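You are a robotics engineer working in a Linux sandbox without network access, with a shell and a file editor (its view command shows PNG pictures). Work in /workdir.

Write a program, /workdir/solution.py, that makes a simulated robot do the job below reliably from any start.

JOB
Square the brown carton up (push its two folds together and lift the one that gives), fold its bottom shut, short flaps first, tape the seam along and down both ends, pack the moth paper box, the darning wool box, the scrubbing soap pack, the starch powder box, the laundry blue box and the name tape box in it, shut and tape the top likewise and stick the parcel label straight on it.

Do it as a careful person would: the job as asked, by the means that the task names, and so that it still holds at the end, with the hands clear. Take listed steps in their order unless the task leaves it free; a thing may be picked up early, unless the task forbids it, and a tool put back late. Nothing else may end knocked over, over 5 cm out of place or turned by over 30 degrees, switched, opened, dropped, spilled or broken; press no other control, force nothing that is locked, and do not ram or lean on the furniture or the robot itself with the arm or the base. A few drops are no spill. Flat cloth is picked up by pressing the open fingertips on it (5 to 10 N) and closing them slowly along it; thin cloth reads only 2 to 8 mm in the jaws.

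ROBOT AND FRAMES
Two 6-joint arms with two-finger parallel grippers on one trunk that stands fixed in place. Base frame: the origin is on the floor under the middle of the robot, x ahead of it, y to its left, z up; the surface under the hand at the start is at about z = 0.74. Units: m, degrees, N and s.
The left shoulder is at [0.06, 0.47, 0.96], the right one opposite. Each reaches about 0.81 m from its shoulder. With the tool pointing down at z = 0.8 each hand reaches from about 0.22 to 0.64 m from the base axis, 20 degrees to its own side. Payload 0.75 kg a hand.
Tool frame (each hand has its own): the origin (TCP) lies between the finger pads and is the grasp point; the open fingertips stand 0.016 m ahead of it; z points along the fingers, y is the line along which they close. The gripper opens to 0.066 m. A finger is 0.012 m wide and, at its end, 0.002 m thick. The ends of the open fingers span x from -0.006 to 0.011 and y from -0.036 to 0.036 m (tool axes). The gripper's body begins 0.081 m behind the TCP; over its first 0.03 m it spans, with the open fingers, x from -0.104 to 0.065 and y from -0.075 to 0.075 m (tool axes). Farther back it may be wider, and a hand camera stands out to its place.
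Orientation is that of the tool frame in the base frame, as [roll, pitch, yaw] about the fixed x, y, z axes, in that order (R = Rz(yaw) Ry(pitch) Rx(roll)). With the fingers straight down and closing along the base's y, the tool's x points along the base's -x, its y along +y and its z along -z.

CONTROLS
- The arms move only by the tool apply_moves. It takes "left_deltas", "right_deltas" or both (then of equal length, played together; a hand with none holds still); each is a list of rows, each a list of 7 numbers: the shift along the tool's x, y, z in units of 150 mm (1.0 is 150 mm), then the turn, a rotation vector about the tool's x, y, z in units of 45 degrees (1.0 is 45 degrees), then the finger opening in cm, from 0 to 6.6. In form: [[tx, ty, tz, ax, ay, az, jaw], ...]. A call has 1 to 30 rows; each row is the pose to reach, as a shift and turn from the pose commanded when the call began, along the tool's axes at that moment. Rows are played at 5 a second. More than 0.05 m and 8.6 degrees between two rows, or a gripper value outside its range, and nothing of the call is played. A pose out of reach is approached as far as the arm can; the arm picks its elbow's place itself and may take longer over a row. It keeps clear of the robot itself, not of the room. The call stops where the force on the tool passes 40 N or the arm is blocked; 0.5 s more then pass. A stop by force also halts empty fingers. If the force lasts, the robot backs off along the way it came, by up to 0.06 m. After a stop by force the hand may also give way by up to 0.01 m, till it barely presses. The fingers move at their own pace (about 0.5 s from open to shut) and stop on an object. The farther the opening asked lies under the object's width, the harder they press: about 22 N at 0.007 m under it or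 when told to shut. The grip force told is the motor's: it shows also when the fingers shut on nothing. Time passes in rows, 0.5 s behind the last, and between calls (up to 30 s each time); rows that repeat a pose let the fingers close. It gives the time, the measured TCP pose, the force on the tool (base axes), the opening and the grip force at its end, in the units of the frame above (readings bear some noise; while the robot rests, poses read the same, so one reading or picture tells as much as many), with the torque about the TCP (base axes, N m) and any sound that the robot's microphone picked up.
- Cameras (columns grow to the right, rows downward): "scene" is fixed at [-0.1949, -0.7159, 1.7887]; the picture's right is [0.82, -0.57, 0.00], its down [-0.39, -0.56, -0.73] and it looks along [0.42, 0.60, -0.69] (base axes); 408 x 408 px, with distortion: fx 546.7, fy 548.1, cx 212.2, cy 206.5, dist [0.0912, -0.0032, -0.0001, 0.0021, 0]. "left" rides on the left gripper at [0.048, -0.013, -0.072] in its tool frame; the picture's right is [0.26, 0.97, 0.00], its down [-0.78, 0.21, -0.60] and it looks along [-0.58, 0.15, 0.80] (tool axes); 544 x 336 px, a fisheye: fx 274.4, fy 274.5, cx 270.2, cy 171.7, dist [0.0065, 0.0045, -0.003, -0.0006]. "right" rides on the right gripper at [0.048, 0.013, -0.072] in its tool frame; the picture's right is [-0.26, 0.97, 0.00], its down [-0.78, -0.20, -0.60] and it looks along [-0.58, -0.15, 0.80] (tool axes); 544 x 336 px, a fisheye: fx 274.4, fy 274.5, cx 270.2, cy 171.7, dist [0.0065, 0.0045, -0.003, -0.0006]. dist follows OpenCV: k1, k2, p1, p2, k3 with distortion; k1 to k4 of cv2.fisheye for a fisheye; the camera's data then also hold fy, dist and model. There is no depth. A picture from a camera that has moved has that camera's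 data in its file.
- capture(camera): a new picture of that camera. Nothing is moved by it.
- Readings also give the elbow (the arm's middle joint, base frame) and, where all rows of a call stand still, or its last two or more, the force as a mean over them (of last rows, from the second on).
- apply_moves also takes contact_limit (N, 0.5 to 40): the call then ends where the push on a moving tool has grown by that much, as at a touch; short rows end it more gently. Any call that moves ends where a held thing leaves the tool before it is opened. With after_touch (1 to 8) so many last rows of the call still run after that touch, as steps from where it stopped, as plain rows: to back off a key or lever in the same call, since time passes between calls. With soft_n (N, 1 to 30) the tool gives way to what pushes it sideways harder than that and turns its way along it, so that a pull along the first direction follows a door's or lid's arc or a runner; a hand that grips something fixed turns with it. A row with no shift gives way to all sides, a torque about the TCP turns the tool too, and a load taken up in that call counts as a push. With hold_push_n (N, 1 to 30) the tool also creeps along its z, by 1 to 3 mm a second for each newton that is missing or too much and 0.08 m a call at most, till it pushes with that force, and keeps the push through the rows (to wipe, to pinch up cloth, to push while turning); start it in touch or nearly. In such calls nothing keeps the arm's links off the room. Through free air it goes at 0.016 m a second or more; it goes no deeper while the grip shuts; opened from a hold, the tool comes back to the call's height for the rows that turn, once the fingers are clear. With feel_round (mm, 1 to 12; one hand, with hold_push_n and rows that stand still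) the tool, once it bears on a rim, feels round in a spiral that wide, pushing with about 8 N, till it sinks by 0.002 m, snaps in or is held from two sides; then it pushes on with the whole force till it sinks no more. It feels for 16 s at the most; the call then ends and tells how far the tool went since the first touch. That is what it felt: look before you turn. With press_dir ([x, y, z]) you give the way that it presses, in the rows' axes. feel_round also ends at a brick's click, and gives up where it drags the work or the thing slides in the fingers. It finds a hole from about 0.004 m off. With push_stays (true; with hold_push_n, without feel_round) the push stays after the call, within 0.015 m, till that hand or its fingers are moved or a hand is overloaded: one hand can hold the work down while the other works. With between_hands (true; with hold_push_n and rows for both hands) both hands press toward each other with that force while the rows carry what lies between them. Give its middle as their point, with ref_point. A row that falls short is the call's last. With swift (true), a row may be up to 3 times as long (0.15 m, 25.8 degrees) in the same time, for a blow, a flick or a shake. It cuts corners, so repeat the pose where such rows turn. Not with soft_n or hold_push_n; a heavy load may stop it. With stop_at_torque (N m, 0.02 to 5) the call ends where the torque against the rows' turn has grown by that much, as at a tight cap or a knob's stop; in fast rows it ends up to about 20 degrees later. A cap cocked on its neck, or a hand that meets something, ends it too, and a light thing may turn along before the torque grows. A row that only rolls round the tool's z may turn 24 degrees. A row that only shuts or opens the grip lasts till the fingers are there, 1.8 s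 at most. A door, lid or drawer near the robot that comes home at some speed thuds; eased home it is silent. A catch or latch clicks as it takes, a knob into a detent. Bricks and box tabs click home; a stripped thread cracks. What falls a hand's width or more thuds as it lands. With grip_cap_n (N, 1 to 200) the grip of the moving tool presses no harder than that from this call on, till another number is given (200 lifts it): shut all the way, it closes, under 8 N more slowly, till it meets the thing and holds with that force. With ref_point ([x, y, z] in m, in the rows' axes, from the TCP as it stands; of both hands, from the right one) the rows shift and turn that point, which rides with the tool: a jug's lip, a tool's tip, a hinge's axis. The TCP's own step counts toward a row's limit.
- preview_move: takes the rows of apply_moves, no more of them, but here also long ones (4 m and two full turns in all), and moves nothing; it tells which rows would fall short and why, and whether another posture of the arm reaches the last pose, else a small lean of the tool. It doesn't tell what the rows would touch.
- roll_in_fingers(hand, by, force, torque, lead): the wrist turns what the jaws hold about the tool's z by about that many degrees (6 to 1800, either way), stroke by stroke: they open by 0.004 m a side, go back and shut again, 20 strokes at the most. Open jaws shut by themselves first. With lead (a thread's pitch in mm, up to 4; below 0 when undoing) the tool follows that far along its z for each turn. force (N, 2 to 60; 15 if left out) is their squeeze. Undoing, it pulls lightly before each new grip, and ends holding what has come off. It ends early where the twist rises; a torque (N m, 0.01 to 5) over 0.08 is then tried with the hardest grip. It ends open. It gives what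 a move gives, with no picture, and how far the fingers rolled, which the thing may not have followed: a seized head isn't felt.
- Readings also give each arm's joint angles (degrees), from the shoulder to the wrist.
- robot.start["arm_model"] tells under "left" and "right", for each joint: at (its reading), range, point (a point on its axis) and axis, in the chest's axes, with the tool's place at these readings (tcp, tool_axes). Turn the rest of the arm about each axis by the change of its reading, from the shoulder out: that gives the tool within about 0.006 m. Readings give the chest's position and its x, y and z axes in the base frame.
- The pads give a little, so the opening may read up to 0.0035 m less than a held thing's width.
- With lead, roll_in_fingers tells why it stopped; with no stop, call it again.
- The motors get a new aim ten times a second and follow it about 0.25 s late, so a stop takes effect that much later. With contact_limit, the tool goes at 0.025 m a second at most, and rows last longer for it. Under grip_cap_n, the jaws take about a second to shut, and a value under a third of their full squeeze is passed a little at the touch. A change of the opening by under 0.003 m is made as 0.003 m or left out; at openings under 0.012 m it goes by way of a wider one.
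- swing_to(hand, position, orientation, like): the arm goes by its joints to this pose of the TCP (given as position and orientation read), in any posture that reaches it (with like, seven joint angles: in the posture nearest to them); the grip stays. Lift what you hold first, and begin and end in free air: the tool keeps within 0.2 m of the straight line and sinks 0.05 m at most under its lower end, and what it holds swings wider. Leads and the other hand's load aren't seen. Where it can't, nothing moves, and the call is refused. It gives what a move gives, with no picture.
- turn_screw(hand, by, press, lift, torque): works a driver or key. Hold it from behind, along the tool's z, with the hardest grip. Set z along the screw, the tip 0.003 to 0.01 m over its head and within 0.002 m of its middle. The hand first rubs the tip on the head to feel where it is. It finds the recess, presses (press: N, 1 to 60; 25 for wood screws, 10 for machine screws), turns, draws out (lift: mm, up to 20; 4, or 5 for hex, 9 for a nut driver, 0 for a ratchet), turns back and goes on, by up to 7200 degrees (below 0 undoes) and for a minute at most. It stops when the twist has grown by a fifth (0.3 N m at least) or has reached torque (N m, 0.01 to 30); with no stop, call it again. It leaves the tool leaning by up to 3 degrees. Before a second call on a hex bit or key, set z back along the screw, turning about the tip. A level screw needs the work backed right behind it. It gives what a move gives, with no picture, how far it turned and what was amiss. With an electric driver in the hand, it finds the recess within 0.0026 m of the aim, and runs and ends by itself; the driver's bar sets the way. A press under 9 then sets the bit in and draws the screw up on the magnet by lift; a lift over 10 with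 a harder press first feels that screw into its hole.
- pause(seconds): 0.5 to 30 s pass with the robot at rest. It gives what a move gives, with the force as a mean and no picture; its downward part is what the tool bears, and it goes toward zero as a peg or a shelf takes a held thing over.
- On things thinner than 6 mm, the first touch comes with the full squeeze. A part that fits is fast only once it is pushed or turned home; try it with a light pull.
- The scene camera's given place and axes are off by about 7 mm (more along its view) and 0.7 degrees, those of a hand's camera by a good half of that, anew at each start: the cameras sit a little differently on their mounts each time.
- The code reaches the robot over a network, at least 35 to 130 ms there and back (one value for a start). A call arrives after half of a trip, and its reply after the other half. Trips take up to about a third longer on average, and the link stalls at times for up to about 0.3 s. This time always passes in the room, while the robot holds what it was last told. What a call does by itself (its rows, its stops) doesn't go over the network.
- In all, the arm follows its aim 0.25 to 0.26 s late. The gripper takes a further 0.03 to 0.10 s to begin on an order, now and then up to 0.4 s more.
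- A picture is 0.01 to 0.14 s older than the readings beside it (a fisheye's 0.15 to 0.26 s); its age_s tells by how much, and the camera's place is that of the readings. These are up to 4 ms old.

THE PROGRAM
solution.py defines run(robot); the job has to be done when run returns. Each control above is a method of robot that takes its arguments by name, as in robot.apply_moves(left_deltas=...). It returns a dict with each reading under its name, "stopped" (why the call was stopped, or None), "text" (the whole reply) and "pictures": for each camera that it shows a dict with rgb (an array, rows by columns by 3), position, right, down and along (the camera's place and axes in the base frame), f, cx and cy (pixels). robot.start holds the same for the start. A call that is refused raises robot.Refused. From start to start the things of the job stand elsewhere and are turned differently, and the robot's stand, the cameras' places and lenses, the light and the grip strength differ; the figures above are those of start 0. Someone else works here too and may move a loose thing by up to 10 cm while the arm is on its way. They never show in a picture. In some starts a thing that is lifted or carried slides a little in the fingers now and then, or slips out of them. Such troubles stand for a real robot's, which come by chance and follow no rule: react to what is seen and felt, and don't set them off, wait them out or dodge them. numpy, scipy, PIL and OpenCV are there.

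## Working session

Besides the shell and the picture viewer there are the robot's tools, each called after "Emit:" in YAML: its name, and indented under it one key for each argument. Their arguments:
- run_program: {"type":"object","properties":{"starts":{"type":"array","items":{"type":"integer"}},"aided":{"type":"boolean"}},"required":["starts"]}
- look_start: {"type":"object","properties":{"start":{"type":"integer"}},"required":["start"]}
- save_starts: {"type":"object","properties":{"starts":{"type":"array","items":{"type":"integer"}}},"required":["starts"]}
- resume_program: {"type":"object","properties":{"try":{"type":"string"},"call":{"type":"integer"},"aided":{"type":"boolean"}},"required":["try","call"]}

Start 0 reads:
time: 0.0
left_position: [0.3035, 0.4071, 1.057]
left_orientation: [179.7, -1.0, 179.9]
left_wrist_force: [-0.5, 0.1, 0.0]
left_moment: [0.0, -0.01, -0.01]
left_width: 0.0659
left_grip_force: 0.1
left_joint angles: [14.5, -19.7, 0.0, 110.8, -0.1, 90.0, 14.4]
left_elbow: [0.0169, 0.4811, 1.2629]
right_position: [0.2814, 0.0534, 0.9467]
right_orientation: [-178.7, -0.6, -179.5]
right_wrist_force: [-0.4, -0.6, -0.7]
right_moment: [0.0, -0.01, 0.03]
right_width: 0.0659
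right_grip_force: 0.1
right_joint angles: [67.0, 55.1, 0.0, 22.7, 0.1, 103.7, 66.5]
right_elbow: [0.1691, -0.2121, 1.083]
chest position: [-0.0001, -0.0001, 0.9597]
chest axes: [[1.0, 0.0, 0.0], [0.0, 1.0, 0.0], [0.0, 0.0, 1.0]]
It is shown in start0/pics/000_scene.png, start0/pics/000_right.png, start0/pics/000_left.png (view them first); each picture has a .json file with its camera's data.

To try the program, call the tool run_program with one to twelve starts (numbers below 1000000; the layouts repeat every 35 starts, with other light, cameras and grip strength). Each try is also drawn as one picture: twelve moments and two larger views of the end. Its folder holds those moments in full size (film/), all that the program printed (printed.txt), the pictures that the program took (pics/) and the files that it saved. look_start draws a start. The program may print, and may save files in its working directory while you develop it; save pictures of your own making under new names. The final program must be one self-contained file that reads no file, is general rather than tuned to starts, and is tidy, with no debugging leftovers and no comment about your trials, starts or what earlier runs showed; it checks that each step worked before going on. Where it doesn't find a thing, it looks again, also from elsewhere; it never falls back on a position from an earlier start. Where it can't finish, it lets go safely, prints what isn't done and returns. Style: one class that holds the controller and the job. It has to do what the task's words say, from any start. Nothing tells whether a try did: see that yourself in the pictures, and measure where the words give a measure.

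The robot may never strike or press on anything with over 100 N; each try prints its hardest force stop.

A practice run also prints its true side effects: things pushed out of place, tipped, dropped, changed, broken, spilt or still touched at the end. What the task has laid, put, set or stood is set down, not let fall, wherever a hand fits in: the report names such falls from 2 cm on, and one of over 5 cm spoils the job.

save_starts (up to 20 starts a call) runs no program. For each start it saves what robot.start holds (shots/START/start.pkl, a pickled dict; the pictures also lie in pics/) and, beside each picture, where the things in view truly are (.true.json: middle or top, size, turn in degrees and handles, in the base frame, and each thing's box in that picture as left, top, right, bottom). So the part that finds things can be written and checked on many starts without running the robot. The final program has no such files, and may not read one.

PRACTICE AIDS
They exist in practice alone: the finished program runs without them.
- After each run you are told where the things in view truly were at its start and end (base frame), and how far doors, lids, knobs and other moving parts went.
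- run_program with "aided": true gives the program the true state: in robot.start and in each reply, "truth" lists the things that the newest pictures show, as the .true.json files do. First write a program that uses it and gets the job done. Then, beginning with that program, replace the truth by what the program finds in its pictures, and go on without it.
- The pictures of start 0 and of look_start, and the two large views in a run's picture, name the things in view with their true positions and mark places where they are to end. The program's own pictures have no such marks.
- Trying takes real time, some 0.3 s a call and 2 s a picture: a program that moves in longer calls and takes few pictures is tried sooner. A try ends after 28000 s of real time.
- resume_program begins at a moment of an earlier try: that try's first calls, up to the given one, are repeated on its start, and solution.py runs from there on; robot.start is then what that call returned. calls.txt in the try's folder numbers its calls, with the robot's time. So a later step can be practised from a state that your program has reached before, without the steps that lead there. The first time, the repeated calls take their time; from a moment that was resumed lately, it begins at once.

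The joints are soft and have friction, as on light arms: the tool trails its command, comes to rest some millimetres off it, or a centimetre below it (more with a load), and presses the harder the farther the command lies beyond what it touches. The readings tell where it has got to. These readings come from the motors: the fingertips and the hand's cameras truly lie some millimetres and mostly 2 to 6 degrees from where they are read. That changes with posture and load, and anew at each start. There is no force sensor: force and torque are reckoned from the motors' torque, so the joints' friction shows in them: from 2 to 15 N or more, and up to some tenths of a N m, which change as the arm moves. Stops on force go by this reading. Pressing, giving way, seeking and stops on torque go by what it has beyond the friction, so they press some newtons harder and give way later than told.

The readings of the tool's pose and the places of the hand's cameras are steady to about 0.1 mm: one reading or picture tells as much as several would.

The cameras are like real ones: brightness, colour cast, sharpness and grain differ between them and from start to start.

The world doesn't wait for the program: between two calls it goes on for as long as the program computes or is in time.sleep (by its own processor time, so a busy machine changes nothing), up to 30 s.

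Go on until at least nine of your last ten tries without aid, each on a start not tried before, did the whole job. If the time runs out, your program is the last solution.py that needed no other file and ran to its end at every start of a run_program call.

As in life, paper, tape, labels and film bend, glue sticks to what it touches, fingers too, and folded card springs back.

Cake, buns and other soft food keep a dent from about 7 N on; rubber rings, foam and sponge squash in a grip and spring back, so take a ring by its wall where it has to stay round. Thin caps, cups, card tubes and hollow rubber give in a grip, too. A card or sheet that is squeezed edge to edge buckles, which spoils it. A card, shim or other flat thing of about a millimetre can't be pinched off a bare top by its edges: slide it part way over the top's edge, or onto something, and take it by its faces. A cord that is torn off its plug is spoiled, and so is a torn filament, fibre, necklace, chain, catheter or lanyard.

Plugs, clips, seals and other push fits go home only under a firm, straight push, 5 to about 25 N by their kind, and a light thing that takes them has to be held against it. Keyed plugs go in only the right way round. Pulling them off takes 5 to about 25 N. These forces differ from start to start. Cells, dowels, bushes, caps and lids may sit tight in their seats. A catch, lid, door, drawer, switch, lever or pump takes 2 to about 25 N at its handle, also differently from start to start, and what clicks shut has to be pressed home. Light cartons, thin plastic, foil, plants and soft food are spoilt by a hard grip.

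```bash
cd /workdir; ls -laR . | head -60; cat start0/pics/*.json; nproc; free -g; python3 -c "import sys, numpy, scipy, cv2; print(sys.version, numpy.__version__, scipy.__version__, cv2.__version__)"; pip list 2>/dev/null
```

```text
.:
total 16
drwxr-xr-x  4 agent agent 4096 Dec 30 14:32 .
drwxr-xr-x 22 root  root  4096 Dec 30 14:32 ..
drwxr-xr-x  2 agent agent 4096 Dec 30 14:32 pics
drwxr-xr-x  3 agent agent 4096 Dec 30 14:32 start0

./pics:
total 8
drwxr-xr-x 2 agent agent 4096 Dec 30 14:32 .
drwxr-xr-x 4 agent agent 4096 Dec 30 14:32 ..

./start0:
total 12
drwxr-xr-x 3 agent agent 4096 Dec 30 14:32 .
drwxr-xr-x 4 agent agent 4096 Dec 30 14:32 ..
drwxr-xr-x 2 agent agent 4096 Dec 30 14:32 pics

./start0/pics:
total 832
drwxr-xr-x 2 agent agent   4096 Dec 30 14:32 .
drwxr-xr-x 3 agent agent   4096 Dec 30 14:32 ..
-rw-r--r-- 1 agent agent    272 Jan  1  1970 000_left.json
-rw-r--r-- 1 agent agent 288782 Jan  1  1970 000_left.png
-rw-r--r-- 1 agent agent    275 Jan  1  1970 000_right.json
-rw-r--r-- 1 agent agent 244313 Jan  1  1970 000_right.png
-rw-r--r-- 1 agent agent    277 Jan  1  1970 000_scene.json
-rw-r--r-- 1 agent agent 291250 Jan  1  1970 000_scene.png
{"position": [0.2559, 0.3931, 1.1299], "right": [-0.2542, 0.9671, 0.0107], "down": [0.7864, 0.2002, 0.5843], "along": [0.563, 0.157, -0.8114], "f": 274.4, "cx": 270.2, "cy": 171.7, "fy": 274.5, "dist": [0.0065, 0.0045, -0.003, -0.0006], "model": "fisheye", "age_s": 0.224}{"position": [0.2338, 0.0679, 1.019], "right": [0.2473, 0.9686, -0.0243], "down": [0.7838, -0.1853, 0.5927], "along": [0.5695, -0.1656, -0.8051], "f": 274.4, "cx": 270.2, "cy": 171.7, "fy": 274.5, "dist": [0.0065, 0.0045, -0.003, -0.0006], "model": "fisheye", "age_s": 0.226}{"position": [-0.1949, -0.7159, 1.7887], "right": [0.8196, -0.573, 0.0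], "down": [-0.393, -0.5622, -0.7277], "along": [0.4169, 0.5964, -0.6859], "f": 546.7, "cx": 212.2, "cy": 206.5, "fy": 548.1, "dist": [0.0912, -0.0032, -0.0001, 0.0021, 0], "model": "radial", "age_s": 0.028}2
               total        used        free      shared  buff/cache   available
Mem:               3           0           3           0           0           3
Swap:              0           0           0
3.13.15 (main, Aug  5 2026, 12:25:43) [GCC 15.3.0] 2.3.5 1.16.1 4.12.0
```

View /workdir/start0/pics/000_scene.png

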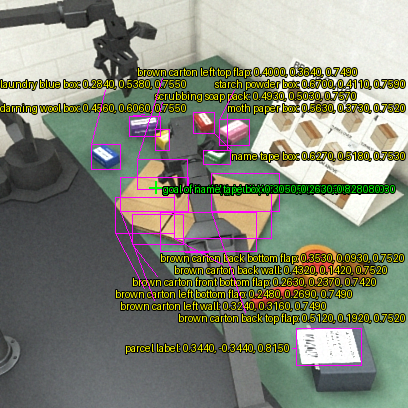

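View /workdir/start0/pics/000_right.png

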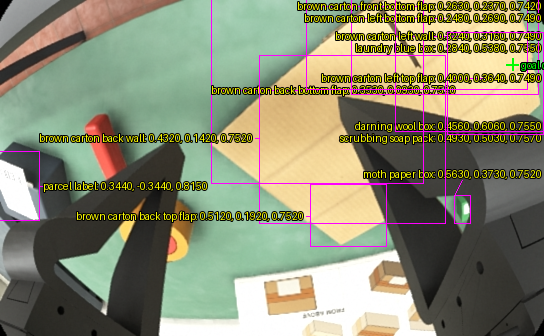

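View /workdir/start0/pics/000_left.png

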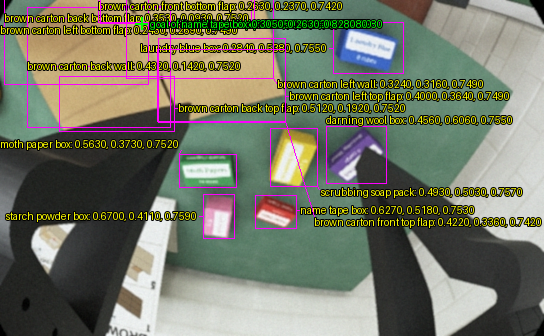

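Emit:
save_starts:
  starts: [0,1,2,3,4,5,6,7,8,9,10,11,12,13,14,15,16,17,18,19]

```text
shots/0: start.pkl, pics/000_scene.true.json, pics/000_right.true.json, pics/000_left.true.json
shots/1: start.pkl, pics/000_scene.true.json, pics/000_right.true.json, pics/000_left.true.json
shots/2: start.pkl, pics/000_scene.true.json, pics/000_right.true.json, pics/000_left.true.json
shots/3: start.pkl, pics/000_scene.true.json, pics/000_right.true.json, pics/000_left.true.json
shots/4: start.pkl, pics/000_scene.true.json, pics/000_right.true.json, pics/000_left.true.json
shots/5: start.pkl, pics/000_scene.true.json, pics/000_right.true.json, pics/000_left.true.json
shots/6: start.pkl, pics/000_scene.true.json, pics/000_right.true.json, pics/000_left.true.json
shots/7: start.pkl, pics/000_scene.true.json, pics/000_right.true.json, pics/000_left.true.json
shots/8: start.pkl, pics/000_scene.true.json, pics/000_right.true.json, pics/000_left.true.json
shots/9: start.pkl, pics/000_scene.true.json, pics/000_right.true.json, pics/000_left.true.json
shots/10: start.pkl, pics/000_scene.true.json, pics/000_right.true.json, pics/000_left.true.json
shots/11: start.pkl, pics/000_scene.true.json, pics/000_right.true.json, pics/000_left.true.json
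shots/12: start.pkl, pics/000_scene.true.json, pics/000_right.true.json, pics/000_left.true.json
shots/13: start.pkl, pics/000_scene.true.json, pics/000_right.true.json, pics/000_left.true.json
shots/14: start.pkl, pics/000_scene.true.json, pics/000_right.true.json, pics/000_left.true.json
shots/15: start.pkl, pics/000_scene.true.json, pics/000_right.true.json, pics/000_left.true.json
shots/16: start.pkl, pics/000_scene.true.json, pics/000_right.true.json, pics/000_left.true.json
shots/17: start.pkl, pics/000_scene.true.json, pics/000_right.true.json, pics/000_left.true.json
shots/18: start.pkl, pics/000_scene.true.json, pics/000_right.true.json, pics/000_left.true.json
shots/19: start.pkl, pics/000_scene.true.json, pics/000_right.true.json, pics/000_left.true.json
```

```bash
cd /workdir; ls -R shots | head -40; cat shots/0/pics/*scene*.true.json
```

```text
shots:
0
1
10
11
12
13
14
15
16
17
18
19
2
3
4
5
6
7
8
9

shots/0:
pics
start.pkl

shots/0/pics:
000_left.json
000_left.png
000_left.true.json
000_right.json
000_right.png
000_right.true.json
000_scene.json
000_scene.png
000_scene.true.json

shots/1:
pics
start.pkl
{"time_s": 0.0, "things": [{"name": "moth paper box", "centre": [0.563, 0.373, 0.752], "size": [0.09, 0.054, 0.024], "yaw": 109.0, "tilt": 0, "foot_top_z": [0.74, 0.764], "box": [203, 150, 230, 164]}, {"name": "brown carton inside", "top": [0.305, 0.263, 0.828], "size": [0.228, 0.158], "yaw": -58.0}, {"name": "darning wool box", "centre": [0.456, 0.606, 0.755], "size": [0.088, 0.05, 0.03], "yaw": -22.0, "tilt": 0, "foot_top_z": [0.74, 0.77], "box": [129, 116, 160, 136]}, {"name": "scrubbing soap pack", "centre": [0.493, 0.503, 0.757], "size": [0.085, 0.052, 0.034], "yaw": -178.0, "tilt": 0, "foot_top_z": [0.74, 0.774], "box": [155, 129, 169, 150]}, {"name":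 "starch powder box", "centre": [0.67, 0.411, 0.759], "size": [0.08, 0.05, 0.038], "yaw": 6.0, "tilt": 0, "foot_top_z": [0.74, 0.778], "box": [219, 119, 249, 145]}, {"name": "laundry blue box", "centre": [0.284, 0.538, 0.755], "size": [0.075, 0.048, 0.03], "yaw": 99.0, "tilt": 0, "foot_top_z": [0.74, 0.77], "box": [91, 144, 120, 169]}, {"name": "name tape box", "centre": [0.627, 0.518, 0.753], "size": [0.07, 0.042, 0.026], "yaw": -101.0, "tilt": 0, "foot_top_z": [0.74, 0.766], "box": [193, 112, 214, 133]}, {"name": "parcel label", "centre": [0.344, -0.344, 0.815], "size": [0.076, 0.114, 0.0], "yaw": -122.0, "tilt": 0, "foot_top_z": [0.814, 0.816], "box": [296, 328, 361, 365]}, {"name": "brown carton back bottom flap", "centre": [0.353, 0.093, 0.752], "handles": [[0.344, 0.041, 0.752]], "moves": "turns", "axis": [0.53, -0.85, 0.0], "pivot": [0.39, 0.116, 0.752], "now": 0.0, "shut_open": [90.0, 0.0], "box": [160, 212, 256, 251]}, {"name": "brown carton back wall", "centre": [0.432, 0.142, 0.752], "moves": "turns", "axis": [-0.85, -0.53, 0.0], "pivot": [0.496, 0.041, 0.75], "now": 178.0, "shut_open": [90.0, 0.0], "box": [174, 192, 271, 238]}, {"name": "brown carton front bottom flap", "centre": [0.263, 0.237, 0.742], "handles": [[0.213, 0.251, 0.742]], "moves": "turns", "axis": [-0.53, 0.85, 0.0], "pivot": [0.299, 0.26, 0.742], "now": 0.0, "shut_open": [90.0, 0.0], "box": [132, 214, 183, 244]}, {"name": "brown carton left bottom flap", "centre": [0.248, 0.269, 0.749], "handles": [[0.233, 0.227, 0.75]], "moves": "turns", "axis": [0.53, -0.85, 0.03], "pivot": [0.284, 0.292, 0.749], "now": 0.0, "shut_open": [90.0, 0.0], "box": [115, 197, 174, 233]}, {"name": "brown carton left wall", "centre": [0.324, 0.316, 0.749], "moves": "turns", "axis": [-0.85, -0.53, 0.0], "pivot": [0.369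, 0.244, 0.75], "now": 2.0, "shut_open": [90.0, 0.0], "box": [120, 177, 188, 211]}, {"name": "brown carton left top flap", "centre": [0.4, 0.364, 0.749], "handles": [[0.43, 0.382, 0.749]], "moves": "turns", "axis": [-0.53, 0.85, -0.03], "pivot": [0.363, 0.341, 0.749], "now": 0.0, "shut_open": [90.0, 0.0], "box": [137, 159, 187, 189]}, {"name": "brown carton back top flap", "centre": [0.512, 0.192, 0.752], "handles": [[0.542, 0.211, 0.752]], "moves": "turns", "axis": [-0.53, 0.85, 0.0], "pivot": [0.475, 0.169, 0.752], "now": 0.0, "shut_open": [90.0, 0.0], "box": [211, 173, 279, 211]}, {"name": "brown carton front top flap", "centre": [0.422, 0.336, 0.742], "handles": [[0.451, 0.355, 0.742]], "moves": "turns", "axis": [0.53, -0.85, 0.0], "pivot": [0.385, 0.313, 0.742], "now": 0.0, "shut_open": [90.0, 0.0]}]}
```

```bash
cd /workdir; mkdir -p tmp; cat > tmp/a.py <<'E'
import pickle, numpy as np, cv2, json
s=pickle.load(open('shots/0/start.pkl','rb'))
for k,v in s.items():
    if k=='pictures':
        for c,p in v.items(): print(c,{a:(b if a!='rgb' else b.shape) for a,b in p.items()})
    else: print(k,repr(v))
im=cv2.imread('shots/0/pics/000_scene.png')
cv2.imwrite('tmp/v.png',cv2.resize(im,None,fx=3,fy=3,interpolation=cv2.INTER_CUBIC))
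ims=[cv2.imread(f'shots/{i}/pics/000_scene.png') for i in range(12)]
print([i.shape for i in ims])
ims=[cv2.resize(i,(408,408)) for i in ims]
cv2.imwrite('tmp/m.png',np.vstack([np.hstack(ims[r*4:r*4+4]) for r in range(3)]))
E
python3 tmp/a.py
```

```text
stopped None
text 'time: 0.0\nleft_position: [0.3035, 0.4071, 1.057]\nleft_orientation: [179.7, -1.0, 179.9]\nleft_wrist_force: [-0.5, 0.1, 0.0]\nleft_moment: [0.0, -0.01, -0.01]\nleft_width: 0.0659\nleft_grip_force: 0.1\nleft_joint angles: [14.5, -19.7, 0.0, 110.8, -0.1, 90.0, 14.4]\nleft_elbow: [0.0169, 0.4811, 1.2629]\nright_position: [0.2814, 0.0534, 0.9467]\nright_orientation: [-178.7, -0.6, -179.5]\nright_wrist_force: [-0.4, -0.6, -0.7]\nright_moment: [0.0, -0.01, 0.03]\nright_width: 0.0659\nright_grip_force: 0.1\nright_joint angles: [67.0, 55.1, 0.0, 22.7, 0.1, 103.7, 66.5]\nright_elbow: [0.1691, -0.2121, 1.083]\nchest position: [-0.0001, -0.0001, 0.9597]\nchest axes: [[1.0, 0.0, 0.0], [0.0, 1.0, 0.0], [0.0, 0.0, 1.0]]'
time 0.0
left_position [0.3035, 0.4071, 1.057]
left_orientation [179.7, -1.0, 179.9]
left_wrist_force [-0.5, 0.1, 0.0]
left_moment [0.0, -0.01, -0.01]
left_width 0.0659
left_grip_force 0.1
left_joint angles [14.5, -19.7, 0.0, 110.8, -0.1, 90.0, 14.4]
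left_elbow [0.0169, 0.4811, 1.2629]
right_position [0.2814, 0.0534, 0.9467]
right_orientation [-178.7, -0.6, -179.5]
right_wrist_force [-0.4, -0.6, -0.7]
right_moment [0.0, -0.01, 0.03]
right_width 0.0659
right_grip_force 0.1
right_joint angles [67.0, 55.1, 0.0, 22.7, 0.1, 103.7, 66.5]
right_elbow [0.1691, -0.2121, 1.083]
chest position [-0.0001, -0.0001, 0.9597]
chest axes [[1.0, 0.0, 0.0], [0.0, 1.0, 0.0], [0.0, 0.0, 1.0]]
scene {'position': array([-0.1949, -0.7159,  1.7887]), 'right': array([ 0.8196, -0.573 ,  0.    ]), 'down': array([-0.393 , -0.5622, -0.7277]), 'along': array([ 0.4169,  0.5964, -0.6859]), 'f': 546.7, 'cx': 212.2, 'cy': 206.5, 'fy': 548.1, 'dist': array([ 0.0912, -0.0032, -0.0001,  0.0021,  0.    ]), 'model': 'radial', 'age_s': 0.028, 'rgb': (408, 408, 3)}
right {'position': array([0.2338, 0.0679, 1.019 ]), 'right': array([ 0.2473,  0.9686, -0.0243]), 'down': array([ 0.7838, -0.1853,  0.5927]), 'along': array([ 0.5695, -0.1656, -0.8051]), 'f': 274.4, 'cx': 270.2, 'cy': 171.7, 'fy': 274.5, 'dist': array([ 0.0065,  0.0045, -0.003 , -0.0006]), 'model': 'fisheye', 'age_s': 0.226, 'rgb': (336, 544, 3)}
left {'position': array([0.2559, 0.3931, 1.1299]), 'right': array([-0.2542,  0.9671,  0.0107]), 'down': array([0.7864, 0.2002, 0.5843]), 'along': array([ 0.563 ,  0.157 , -0.8114]), 'f': 274.4, 'cx': 270.2, 'cy': 171.7, 'fy': 274.5, 'dist': array([ 0.0065,  0.0045, -0.003 , -0.0006]), 'model': 'fisheye', 'age_s': 0.224, 'rgb': (336, 544, 3)}
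arm_model {'left': {'at': [14.49, -19.66, 0.0, 110.76, -0.05, 90.01, 14.37], 'range': [[-175.0, 175.0], [-104.0, 70.0], [0.0, 0.0], [2.0, 178.0], [-175.0, 175.0], [-105.0, 126.0], [-175.0, 175.0]], 'point': [[0.06, 0.47, -0.048], [0.06, 0.47, 0.0], [0.06, 0.47, 0.0], [0.0166, 0.4812, 0.3025], [0.2102, 0.4312, 0.2987], [0.307, 0.4062, 0.2967], [0.3051, 0.4068, 0.192]], 'axis': [[0.0, 0.0, -1.0], [0.2501, 0.9682, 0.0], [0.0, 0.0, 0.0], [0.2501, 0.9682, 0.0], [-0.968, 0.2501, 0.0193], [0.2502, 0.9682, 0.0009], [0.0186, -0.0057, 0.9998]], 'slides': [False, False, False, False, False, False, False], 'tcp': [0.3034, 0.4073, 0.097], 'tool_axes': [[-0.9998, 0.0012, 0.0178], [0.0013, 1.0, 0.0057], [-0.0178, 0.0057, -0.9998]]}, 'right': {'at': [67.04, 55.11, 0.0, 22.66, 0.09, 103.72, 66.49], 'range': [[-175.0, 175.0], [-104.0, 70.0], [0.0, 0.0], [2.0, 178.0], [-175.0, 175.0], [-105.0, 126.0], [-175.0, 175.0]], 'point': [[0.06, -0.47, -0.0481], [0.06, -0.47, 0.0], [0.06, -0.47, 0.0], [0.1693, -0.2121, 0.1228], [0.2455, -0.0321, 0.1651], [0.2836, 0.0579, 0.1863], [0.2824, 0.0555, 0.0816]], 'axis': [[0.0, 0.0, 1.0], [-0.9208, 0.39, 0.0], [0.0, 0.0, 0.0], [-0.9208, 0.39, 0.0], [0.3812, 0.8999, 0.2118], [-0.9209, 0.3897, 0.0016], [-0.0116, -0.0233, -0.9997]], 'slides': [False, False, False, False, False, False, False], 'tcp': [0.2814, 0.0533, -0.0133], 'tool_axes': [[-0.9999, -0.0091, 0.011], [-0.0094, 0.9997, -0.0232], [-0.0108, -0.0233, -0.9997]]}}
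[(408, 408, 3), (408, 408, 3), (408, 408, 3), (408, 408, 3), (408, 408, 3), (408, 408, 3), (408, 408, 3), (408, 408, 3), (408, 408, 3), (408, 408, 3), (408, 408, 3), (408, 408, 3)]
```

View /workdir/tmp/v.png

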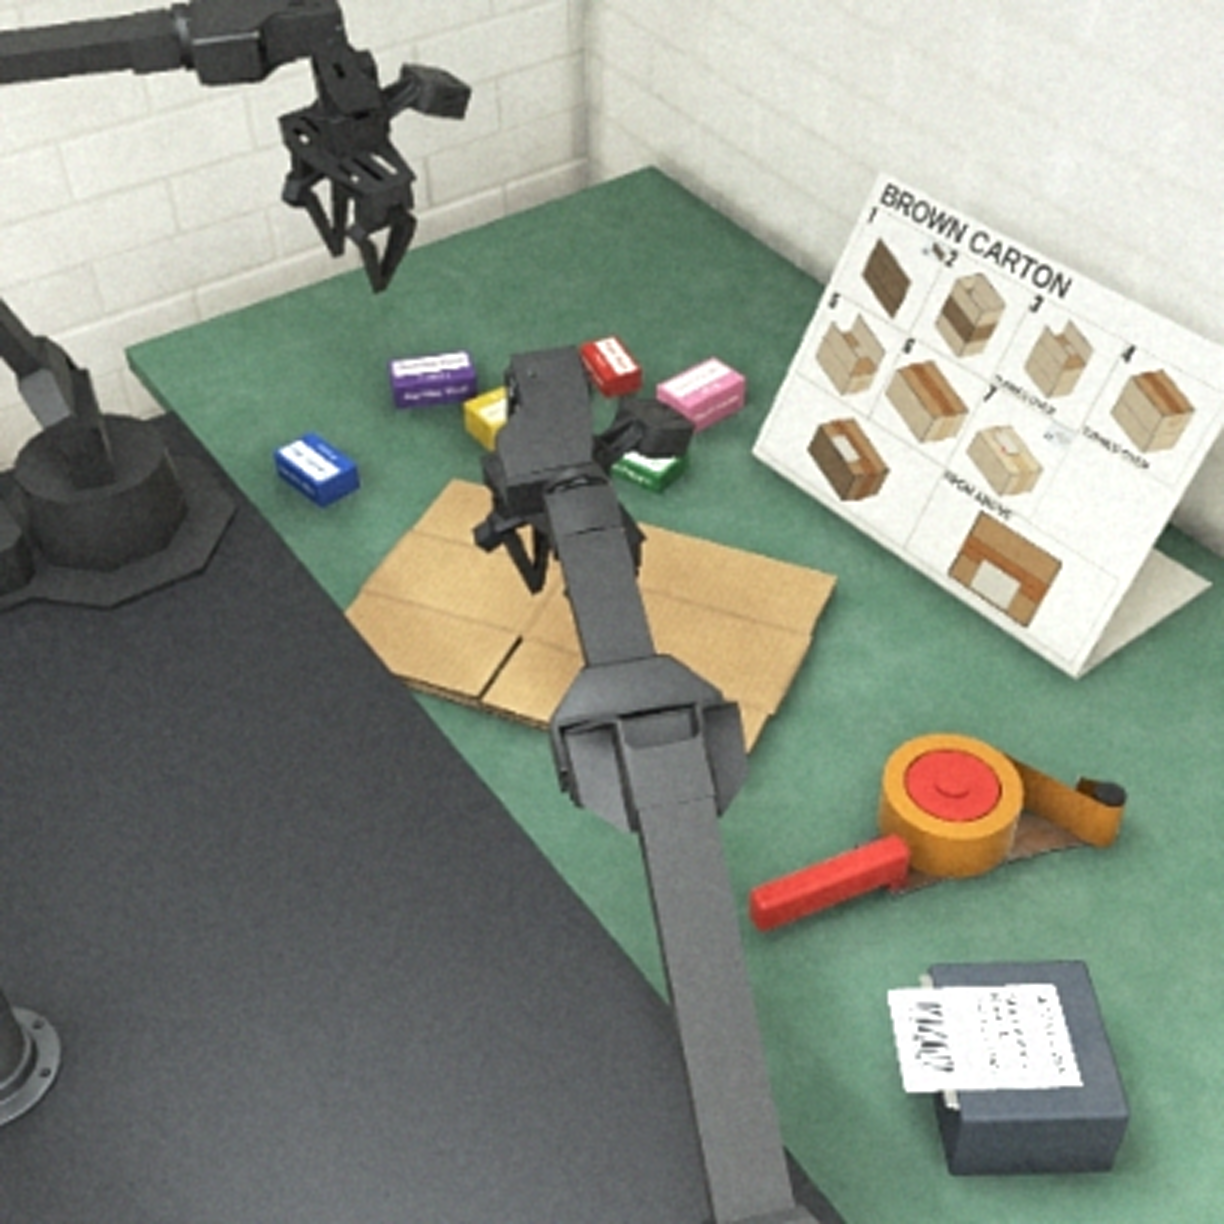

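View /workdir/tmp/m.png

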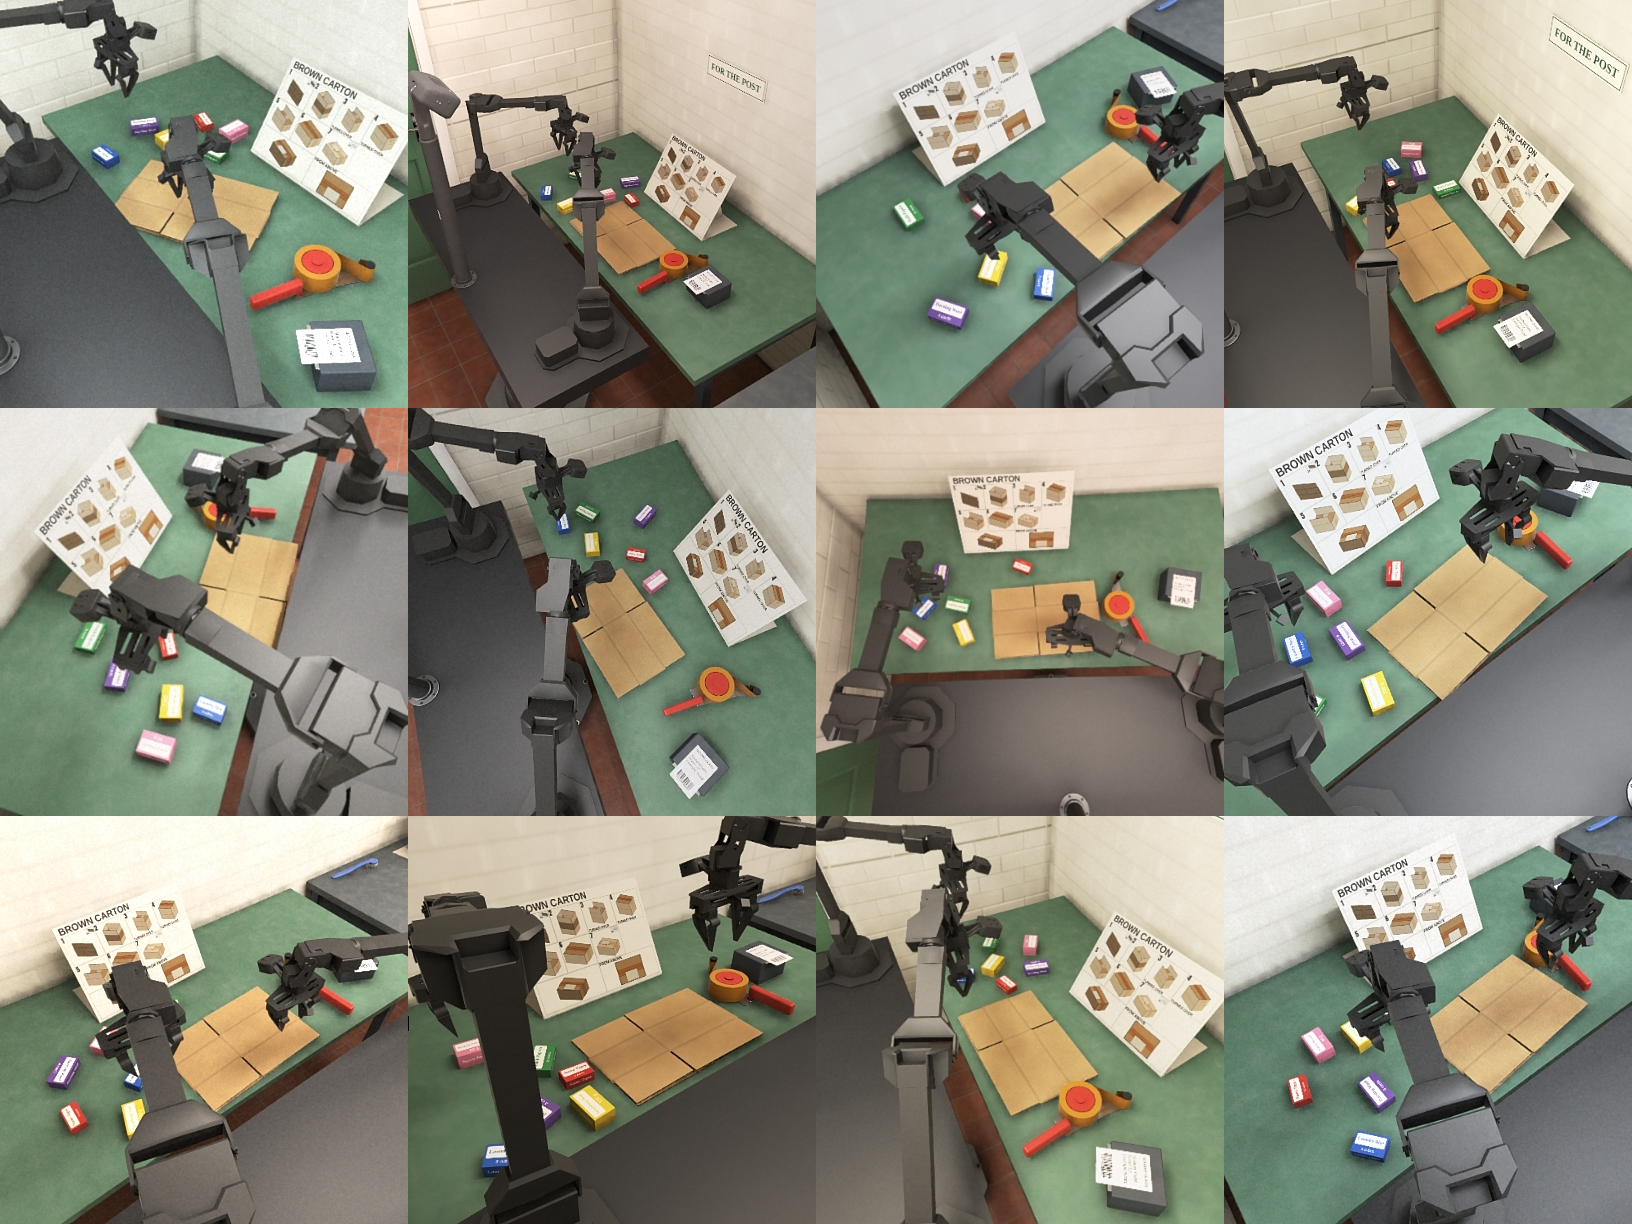

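Emit:
save_starts:
  starts: [20,21,22,23,24,25,26,27,28,29,30,31,32,33,34,35,36,37,38,39]

```text
shots/20: start.pkl, pics/000_scene.true.json, pics/000_right.true.json, pics/000_left.true.json
shots/21: start.pkl, pics/000_scene.true.json, pics/000_right.true.json, pics/000_left.true.json
shots/22: start.pkl, pics/000_scene.true.json, pics/000_right.true.json, pics/000_left.true.json
shots/23: start.pkl, pics/000_scene.true.json, pics/000_right.true.json, pics/000_left.true.json
shots/24: start.pkl, pics/000_scene.true.json, pics/000_right.true.json, pics/000_left.true.json
shots/25: start.pkl, pics/000_scene.true.json, pics/000_right.true.json, pics/000_left.true.json
shots/26: start.pkl, pics/000_scene.true.json, pics/000_right.true.json, pics/000_left.true.json
shots/27: start.pkl, pics/000_scene.true.json, pics/000_right.true.json, pics/000_left.true.json
shots/28: start.pkl, pics/000_scene.true.json, pics/000_right.true.json, pics/000_left.true.json
shots/29: start.pkl, pics/000_scene.true.json, pics/000_right.true.json, pics/000_left.true.json
shots/30: start.pkl, pics/000_scene.true.json, pics/000_right.true.json, pics/000_left.true.json
shots/31: start.pkl, pics/000_scene.true.json, pics/000_right.true.json, pics/000_left.true.json
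shots/32: start.pkl, pics/000_scene.true.json, pics/000_right.true.json, pics/000_left.true.json
shots/33: start.pkl, pics/000_scene.true.json, pics/000_right.true.json, pics/000_left.true.json
shots/34: start.pkl, pics/000_scene.true.json, pics/000_right.true.json, pics/000_left.true.json
shots/35: start.pkl, pics/000_scene.true.json, pics/000_right.true.json, pics/000_left.true.json
shots/36: start.pkl, pics/000_scene.true.json, pics/000_right.true.json, pics/000_left.true.json
shots/37: start.pkl, pics/000_scene.true.json, pics/000_right.true.json, pics/000_left.true.json
shots/38: start.pkl, pics/000_scene.true.json, pics/000_right.true.json, pics/000_left.true.json
shots/39: start.pkl, pics/000_scene.true.json, pics/000_right.true.json, pics/000_left.true.json
```

```bash
cd /workdir; cat > tmp/a.py <<'E'
import pickle, numpy as np, cv2, json
names=set()
for i in range(40):
    T={}
    for c in ['scene','left','right']:
        for t in json.load(open(f'shots/{i}/pics/000_{c}.true.json'))['things']:
            T[t['name']]=t; names.add(t['name'])
    s=pickle.load(open(f'shots/{i}/start.pkl','rb'))
    ins=T.get('brown carton inside',{})
    print(i,'in',ins.get('top'),ins.get('size'),ins.get('yaw'),'lab',T.get('parcel label',{}).get('centre'),T.get('parcel label',{}).get('yaw'), 'cam',s['pictures']['scene']['position'].round(2), s['pictures']['scene']['f'], 'sh',s['arm_model']['left']['point'][1], s['chest position'])
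print(names)
E
python3 tmp/a.py
```

```text
0 in [0.305, 0.263, 0.828] [0.228, 0.158] -58.0 lab [0.344, -0.344, 0.815] -122.0 cam [-0.19 -0.72  1.79] 546.7 sh [0.06, 0.47, 0.0] [-0.0001, -0.0001, 0.9597]
1 in [0.405, 0.085, 0.828] [0.228, 0.158] -90.0 lab [0.51, -0.455, 0.815] -90.0 cam [-0.49 -1.54  2.21] 556.1 sh [0.06, 0.47, 0.0] [0.0, 0.0001, 0.96]
2 in [0.364, 0.159, 0.828] [0.228, 0.158] -92.0 lab [0.579, -0.385, 0.815] -115.0 cam [0.05 0.64 1.7 ] 380.0 sh [0.06, 0.47, 0.0] [-0.0002, 0.0001, 0.96]
3 in [0.405, 0.185, 0.828] [0.228, 0.158] -90.0 lab [0.51, -0.355, 0.815] -90.0 cam [-0.11 -1.    2.13] 556.1 sh [0.06, 0.47, 0.0] [0.0001, 0.0, 0.9601]
4 in [0.268, 0.017, 0.828] [0.228, 0.158] -87.0 lab [0.57, -0.506, 0.815] -91.0 cam [0.2  0.64 1.69] 380.7 sh [0.06, 0.47, 0.0] [-0.0001, -0.0, 0.96]
5 in [0.359, 0.066, 0.828] [0.228, 0.158] -79.0 lab [0.446, -0.499, 0.815] -71.0 cam [ 0.28 -0.36  1.85] 322.4 sh [0.06, 0.47, 0.0] [-0.0001, 0.0001, 0.9601]
6 in [0.353, 0.136, 0.828] [0.228, 0.158] -87.0 lab [0.475, -0.442, 0.815] -103.0 cam [0.14 0.12 1.91] 310.8 sh [0.06, 0.47, 0.0] [-0.0, -0.0, 0.9599]
7 in [0.301, 0.055, 0.828] [0.228, 0.158] -83.0 lab [0.448, -0.552, 0.815] -67.0 cam [-0.05  0.39  1.71] 423.6 sh [0.06, 0.47, 0.0] [0.0, 0.0, 0.9602]
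8 in [0.373, 0.15, 0.828] [0.228, 0.158] -87.0 lab [0.42, -0.435, 0.815] -116.0 cam [-0.1   0.53  1.62] 369.9 sh [0.06, 0.47, 0.0] [-0.0001, -0.0, 0.9599]
9 in [0.355, 0.035, 0.828] [0.228, 0.158] -90.0 lab [0.46, -0.505, 0.815] -90.0 cam [-0.22  0.56  1.42] 431.6 sh [0.06, 0.47, 0.0] [-0.0, 0.0, 0.9598]
10 in [0.39, 0.082, 0.828] [0.228, 0.158] -88.0 lab [0.469, -0.456, 0.815] -124.0 cam [ 0.16 -0.64  1.62] 366.6 sh [0.06, 0.47, 0.0] [-0.0, -0.0001, 0.96]
11 in [0.339, 0.093, 0.828] [0.228, 0.158] -84.0 lab [0.596, -0.429, 0.815] -97.0 cam [-0.08  0.59  1.68] 427.3 sh [0.06, 0.47, 0.0] [-0.0001, 0.0001, 0.9599]
12 in [0.424, 0.147, 0.828] [0.228, 0.158] -99.0 lab [0.625, -0.364, 0.815] -93.0 cam [-0.15 -0.58  1.97] 493.9 sh [0.06, 0.47, 0.0] [0.0001, -0.0, 0.9601]
13 in [0.315, -0.005, 0.828] [0.228, 0.158] -80.0 lab [0.363, -0.554, 0.815] -58.0 cam [0.1  0.52 1.71] 369.0 sh [0.06, 0.47, 0.0] [0.0, -0.0001, 0.96]
14 in [0.313, 0.014, 0.828] [0.228, 0.158] -83.0 lab [0.444, -0.517, 0.815] -125.0 cam [0.05 0.55 1.63] 339.9 sh [0.06, 0.47, 0.0] [-0.0001, 0.0002, 0.96]
15 in [0.422, 0.101, 0.828] [0.228, 0.158] -93.0 lab [0.588, -0.459, 0.815] -122.0 cam [-0.02  0.67  1.97] 556.1 sh [0.06, 0.47, 0.0] [-0.0003, 0.0002, 0.9601]
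16 in [0.328, 0.06, 0.828] [0.228, 0.158] -75.0 lab [0.373, -0.483, 0.815] -115.0 cam [0.02 0.56 1.7 ] 408.0 sh [0.06, 0.47, 0.0] [-0.0, -0.0, 0.9599]
17 in [0.455, 0.035, 0.828] [0.228, 0.158] -90.0 lab [0.56, -0.505, 0.815] -90.0 cam [ 0.29 -0.61  1.68] 357.6 sh [0.06, 0.47, 0.0] [0.0001, 0.0, 0.96]
18 in [0.445, 0.053, 0.828] [0.228, 0.158] -90.0 lab [0.633, -0.464, 0.815] -89.0 cam [ 0.3 -0.6  1.7] 396.9 sh [0.06, 0.47, 0.0] [-0.0001, -0.0, 0.9598]
19 in [0.316, 0.117, 0.828] [0.228, 0.158] -54.0 lab [0.375, -0.445, 0.815] -53.0 cam [-0.4  -1.75  2.07] 556.1 sh [0.06, 0.47, 0.0] [0.0002, 0.0, 0.9598]
20 in [0.38, 0.042, 0.828] [0.228, 0.158] -90.0 lab [0.333, -0.505, 0.815] -83.0 cam [0.03 0.57 1.67] 401.5 sh [0.06, 0.47, 0.0] [-0.0001, -0.0, 0.96]
21 in [0.358, 0.061, 0.828] [0.228, 0.158] -94.0 lab [0.38, -0.502, 0.815] -97.0 cam [ 0.39 -0.84  1.47] 377.2 sh [0.06, 0.47, 0.0] [-0.0, 0.0, 0.96]
22 in [0.349, 0.106, 0.828] [0.228, 0.158] -84.0 lab [0.501, -0.456, 0.815] -89.0 cam [0.16 0.06 1.88] 331.5 sh [0.06, 0.47, 0.0] [0.0, -0.0001, 0.96]
23 in [0.381, 0.081, 0.828] [0.228, 0.158] -92.0 lab [0.473, -0.454, 0.815] -89.0 cam [-0.12  0.72  1.93] 556.1 sh [0.06, 0.47, 0.0] [-0.0, 0.0001, 0.96]
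24 in [0.355, 0.185, 0.828] [0.228, 0.158] -90.0 lab [0.46, -0.355, 0.815] -90.0 cam [-0.67 -0.9   1.83] 556.1 sh [0.06, 0.47, 0.0] [-0.0001, 0.0, 0.9599]
25 in [0.405, 0.085, 0.828] [0.228, 0.158] -90.0 lab [0.51, -0.455, 0.815] -90.0 cam [0.06 0.5  1.67] 391.4 sh [0.06, 0.47, 0.0] [-0.0, 0.0002, 0.9599]
26 in [0.405, 0.135, 0.828] [0.228, 0.158] -90.0 lab [0.51, -0.405, 0.815] -90.0 cam [ 0.13 -0.5   1.66] 405.3 sh [0.06, 0.47, 0.0] [-0.0001, 0.0001, 0.9599]
27 in [0.374, 0.11, 0.828] [0.228, 0.158] -65.0 lab [0.57, -0.474, 0.815] -70.0 cam [-0.42 -0.92  2.2 ] 556.1 sh [0.06, 0.47, 0.0] [0.0, -0.0001, 0.9599]
28 in [0.36, 0.116, 0.828] [0.228, 0.158] -67.0 lab [0.555, -0.495, 0.815] -84.0 cam [-0.61 -1.05  1.91] 556.1 sh [0.06, 0.47, 0.0] [-0.0, -0.0, 0.96]
29 in [0.389, 0.103, 0.828] [0.228, 0.158] -74.0 lab [0.653, -0.409, 0.815] -116.0 cam [0.02 0.79 1.49] 532.9 sh [0.06, 0.47, 0.0] [0.0, -0.0001, 0.96]
30 in [0.405, 0.085, 0.828] [0.228, 0.158] -90.0 lab [0.51, -0.455, 0.815] -90.0 cam [ 0.17 -0.67  1.56] 404.8 sh [0.06, 0.47, 0.0] [0.0, 0.0001, 0.9598]
31 in [0.355, 0.185, 0.828] [0.228, 0.158] -90.0 lab [0.46, -0.355, 0.815] -90.0 cam [-0.3  -0.62  1.79] 537.6 sh [0.06, 0.47, 0.0] [-0.0001, 0.0003, 0.9602]
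32 in [0.358, 0.243, 0.828] [0.228, 0.158] -72.0 lab [0.464, -0.371, 0.815] -85.0 cam [-0.01  0.55  1.75] 343.9 sh [0.06, 0.47, 0.0] [-0.0001, -0.0001, 0.96]
33 in [0.412, 0.145, 0.828] [0.228, 0.158] -94.0 lab [0.534, -0.45, 0.815] -89.0 cam [0.25 0.27 1.87] 422.2 sh [0.06, 0.47, 0.0] [-0.0001, 0.0001, 0.96]
34 in [0.405, -0.015, 0.828] [0.228, 0.158] -90.0 lab [0.51, -0.555, 0.815] -90.0 cam [-0.15  0.5   1.98] 531.7 sh [0.06, 0.47, 0.0] [0.0, -0.0, 0.9601]
35 in [0.305, 0.263, 0.828] [0.228, 0.158] -58.0 lab [0.344, -0.344, 0.815] -122.0 cam [0.06 0.76 1.6 ] 400.5 sh [0.06, 0.47, 0.0] [0.0, 0.0001, 0.9602]
36 in [0.405, 0.085, 0.828] [0.228, 0.158] -90.0 lab [0.51, -0.455, 0.815] -90.0 cam [ 0.15 -0.62  1.59] 393.0 sh [0.06, 0.47, 0.0] [0.0001, -0.0001, 0.9599]
37 in [0.364, 0.159, 0.828] [0.228, 0.158] -92.0 lab [0.579, -0.385, 0.815] -115.0 cam [-0.06  0.84  1.96] 531.7 sh [0.06, 0.47, 0.0] [0.0001, 0.0001, 0.9599]
38 in [0.405, 0.185, 0.828] [0.228, 0.158] -90.0 lab [0.51, -0.355, 0.815] -90.0 cam [-0.06  0.73  1.98] 548.7 sh [0.06, 0.47, 0.0] [-0.0001, 0.0001, 0.9602]
39 in [0.268, 0.017, 0.828] [0.228, 0.158] -87.0 lab [0.57, -0.506, 0.815] -91.0 cam [-0.11  0.65  2.02] 555.5 sh [0.06, 0.47, 0.0] [0.0001, -0.0001, 0.9601]
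{'name tape box', 'brown carton back wall', 'starch powder box', 'scrubbing soap pack', 'brown carton back top flap', 'darning wool box', 'brown carton left bottom flap', 'brown carton back bottom flap', 'parcel label', 'brown carton front bottom flap', 'moth paper box', 'brown carton left top flap', 'brown carton right wall', 'brown carton right bottom flap', 'red tape gun', 'laundry blue box', 'brown carton inside', 'brown carton', 'brown carton front top flap', 'brown carton left wall'}
```

Emit:
look_start:
  start: 6

```text
time: 0.0
left_position: [0.4111, 0.4228, 1.0388]
left_orientation: [179.8, -1.1, -180.0]
left_wrist_force: [0.7, 0.4, 1.3]
left_moment: [0.01, 0.01, 0.0]
left_width: 0.066
left_grip_force: 0.0
left_joint angles: [7.7, -0.1, 0.0, 94.2, -0.1, 87.1, 7.7]
left_elbow: [0.1181, 0.4621, 1.2597]
right_position: [0.2865, -0.0027, 0.9477]
right_orientation: [-178.8, -0.7, -179.5]
right_wrist_force: [-1.6, -0.9, 0.1]
right_moment: [0.02, 0.01, -0.05]
right_width: 0.066
right_grip_force: 0.1
right_joint angles: [64.1, 36.1, 0.0, 57.8, 0.1, 87.5, 63.5]
right_elbow: [0.158, -0.2679, 1.1669]
chest position: [-0.0, -0.0, 0.9599]
chest axes: [[1.0, 0.0004, 0.0], [-0.0004, 1.0, 0.0], [0.0, 0.0, 1.0]]
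pictures: runs/003_start6/pics/000_scene.png, runs/003_start6/pics/000_right.png, runs/003_start6/pics/000_left.png
```

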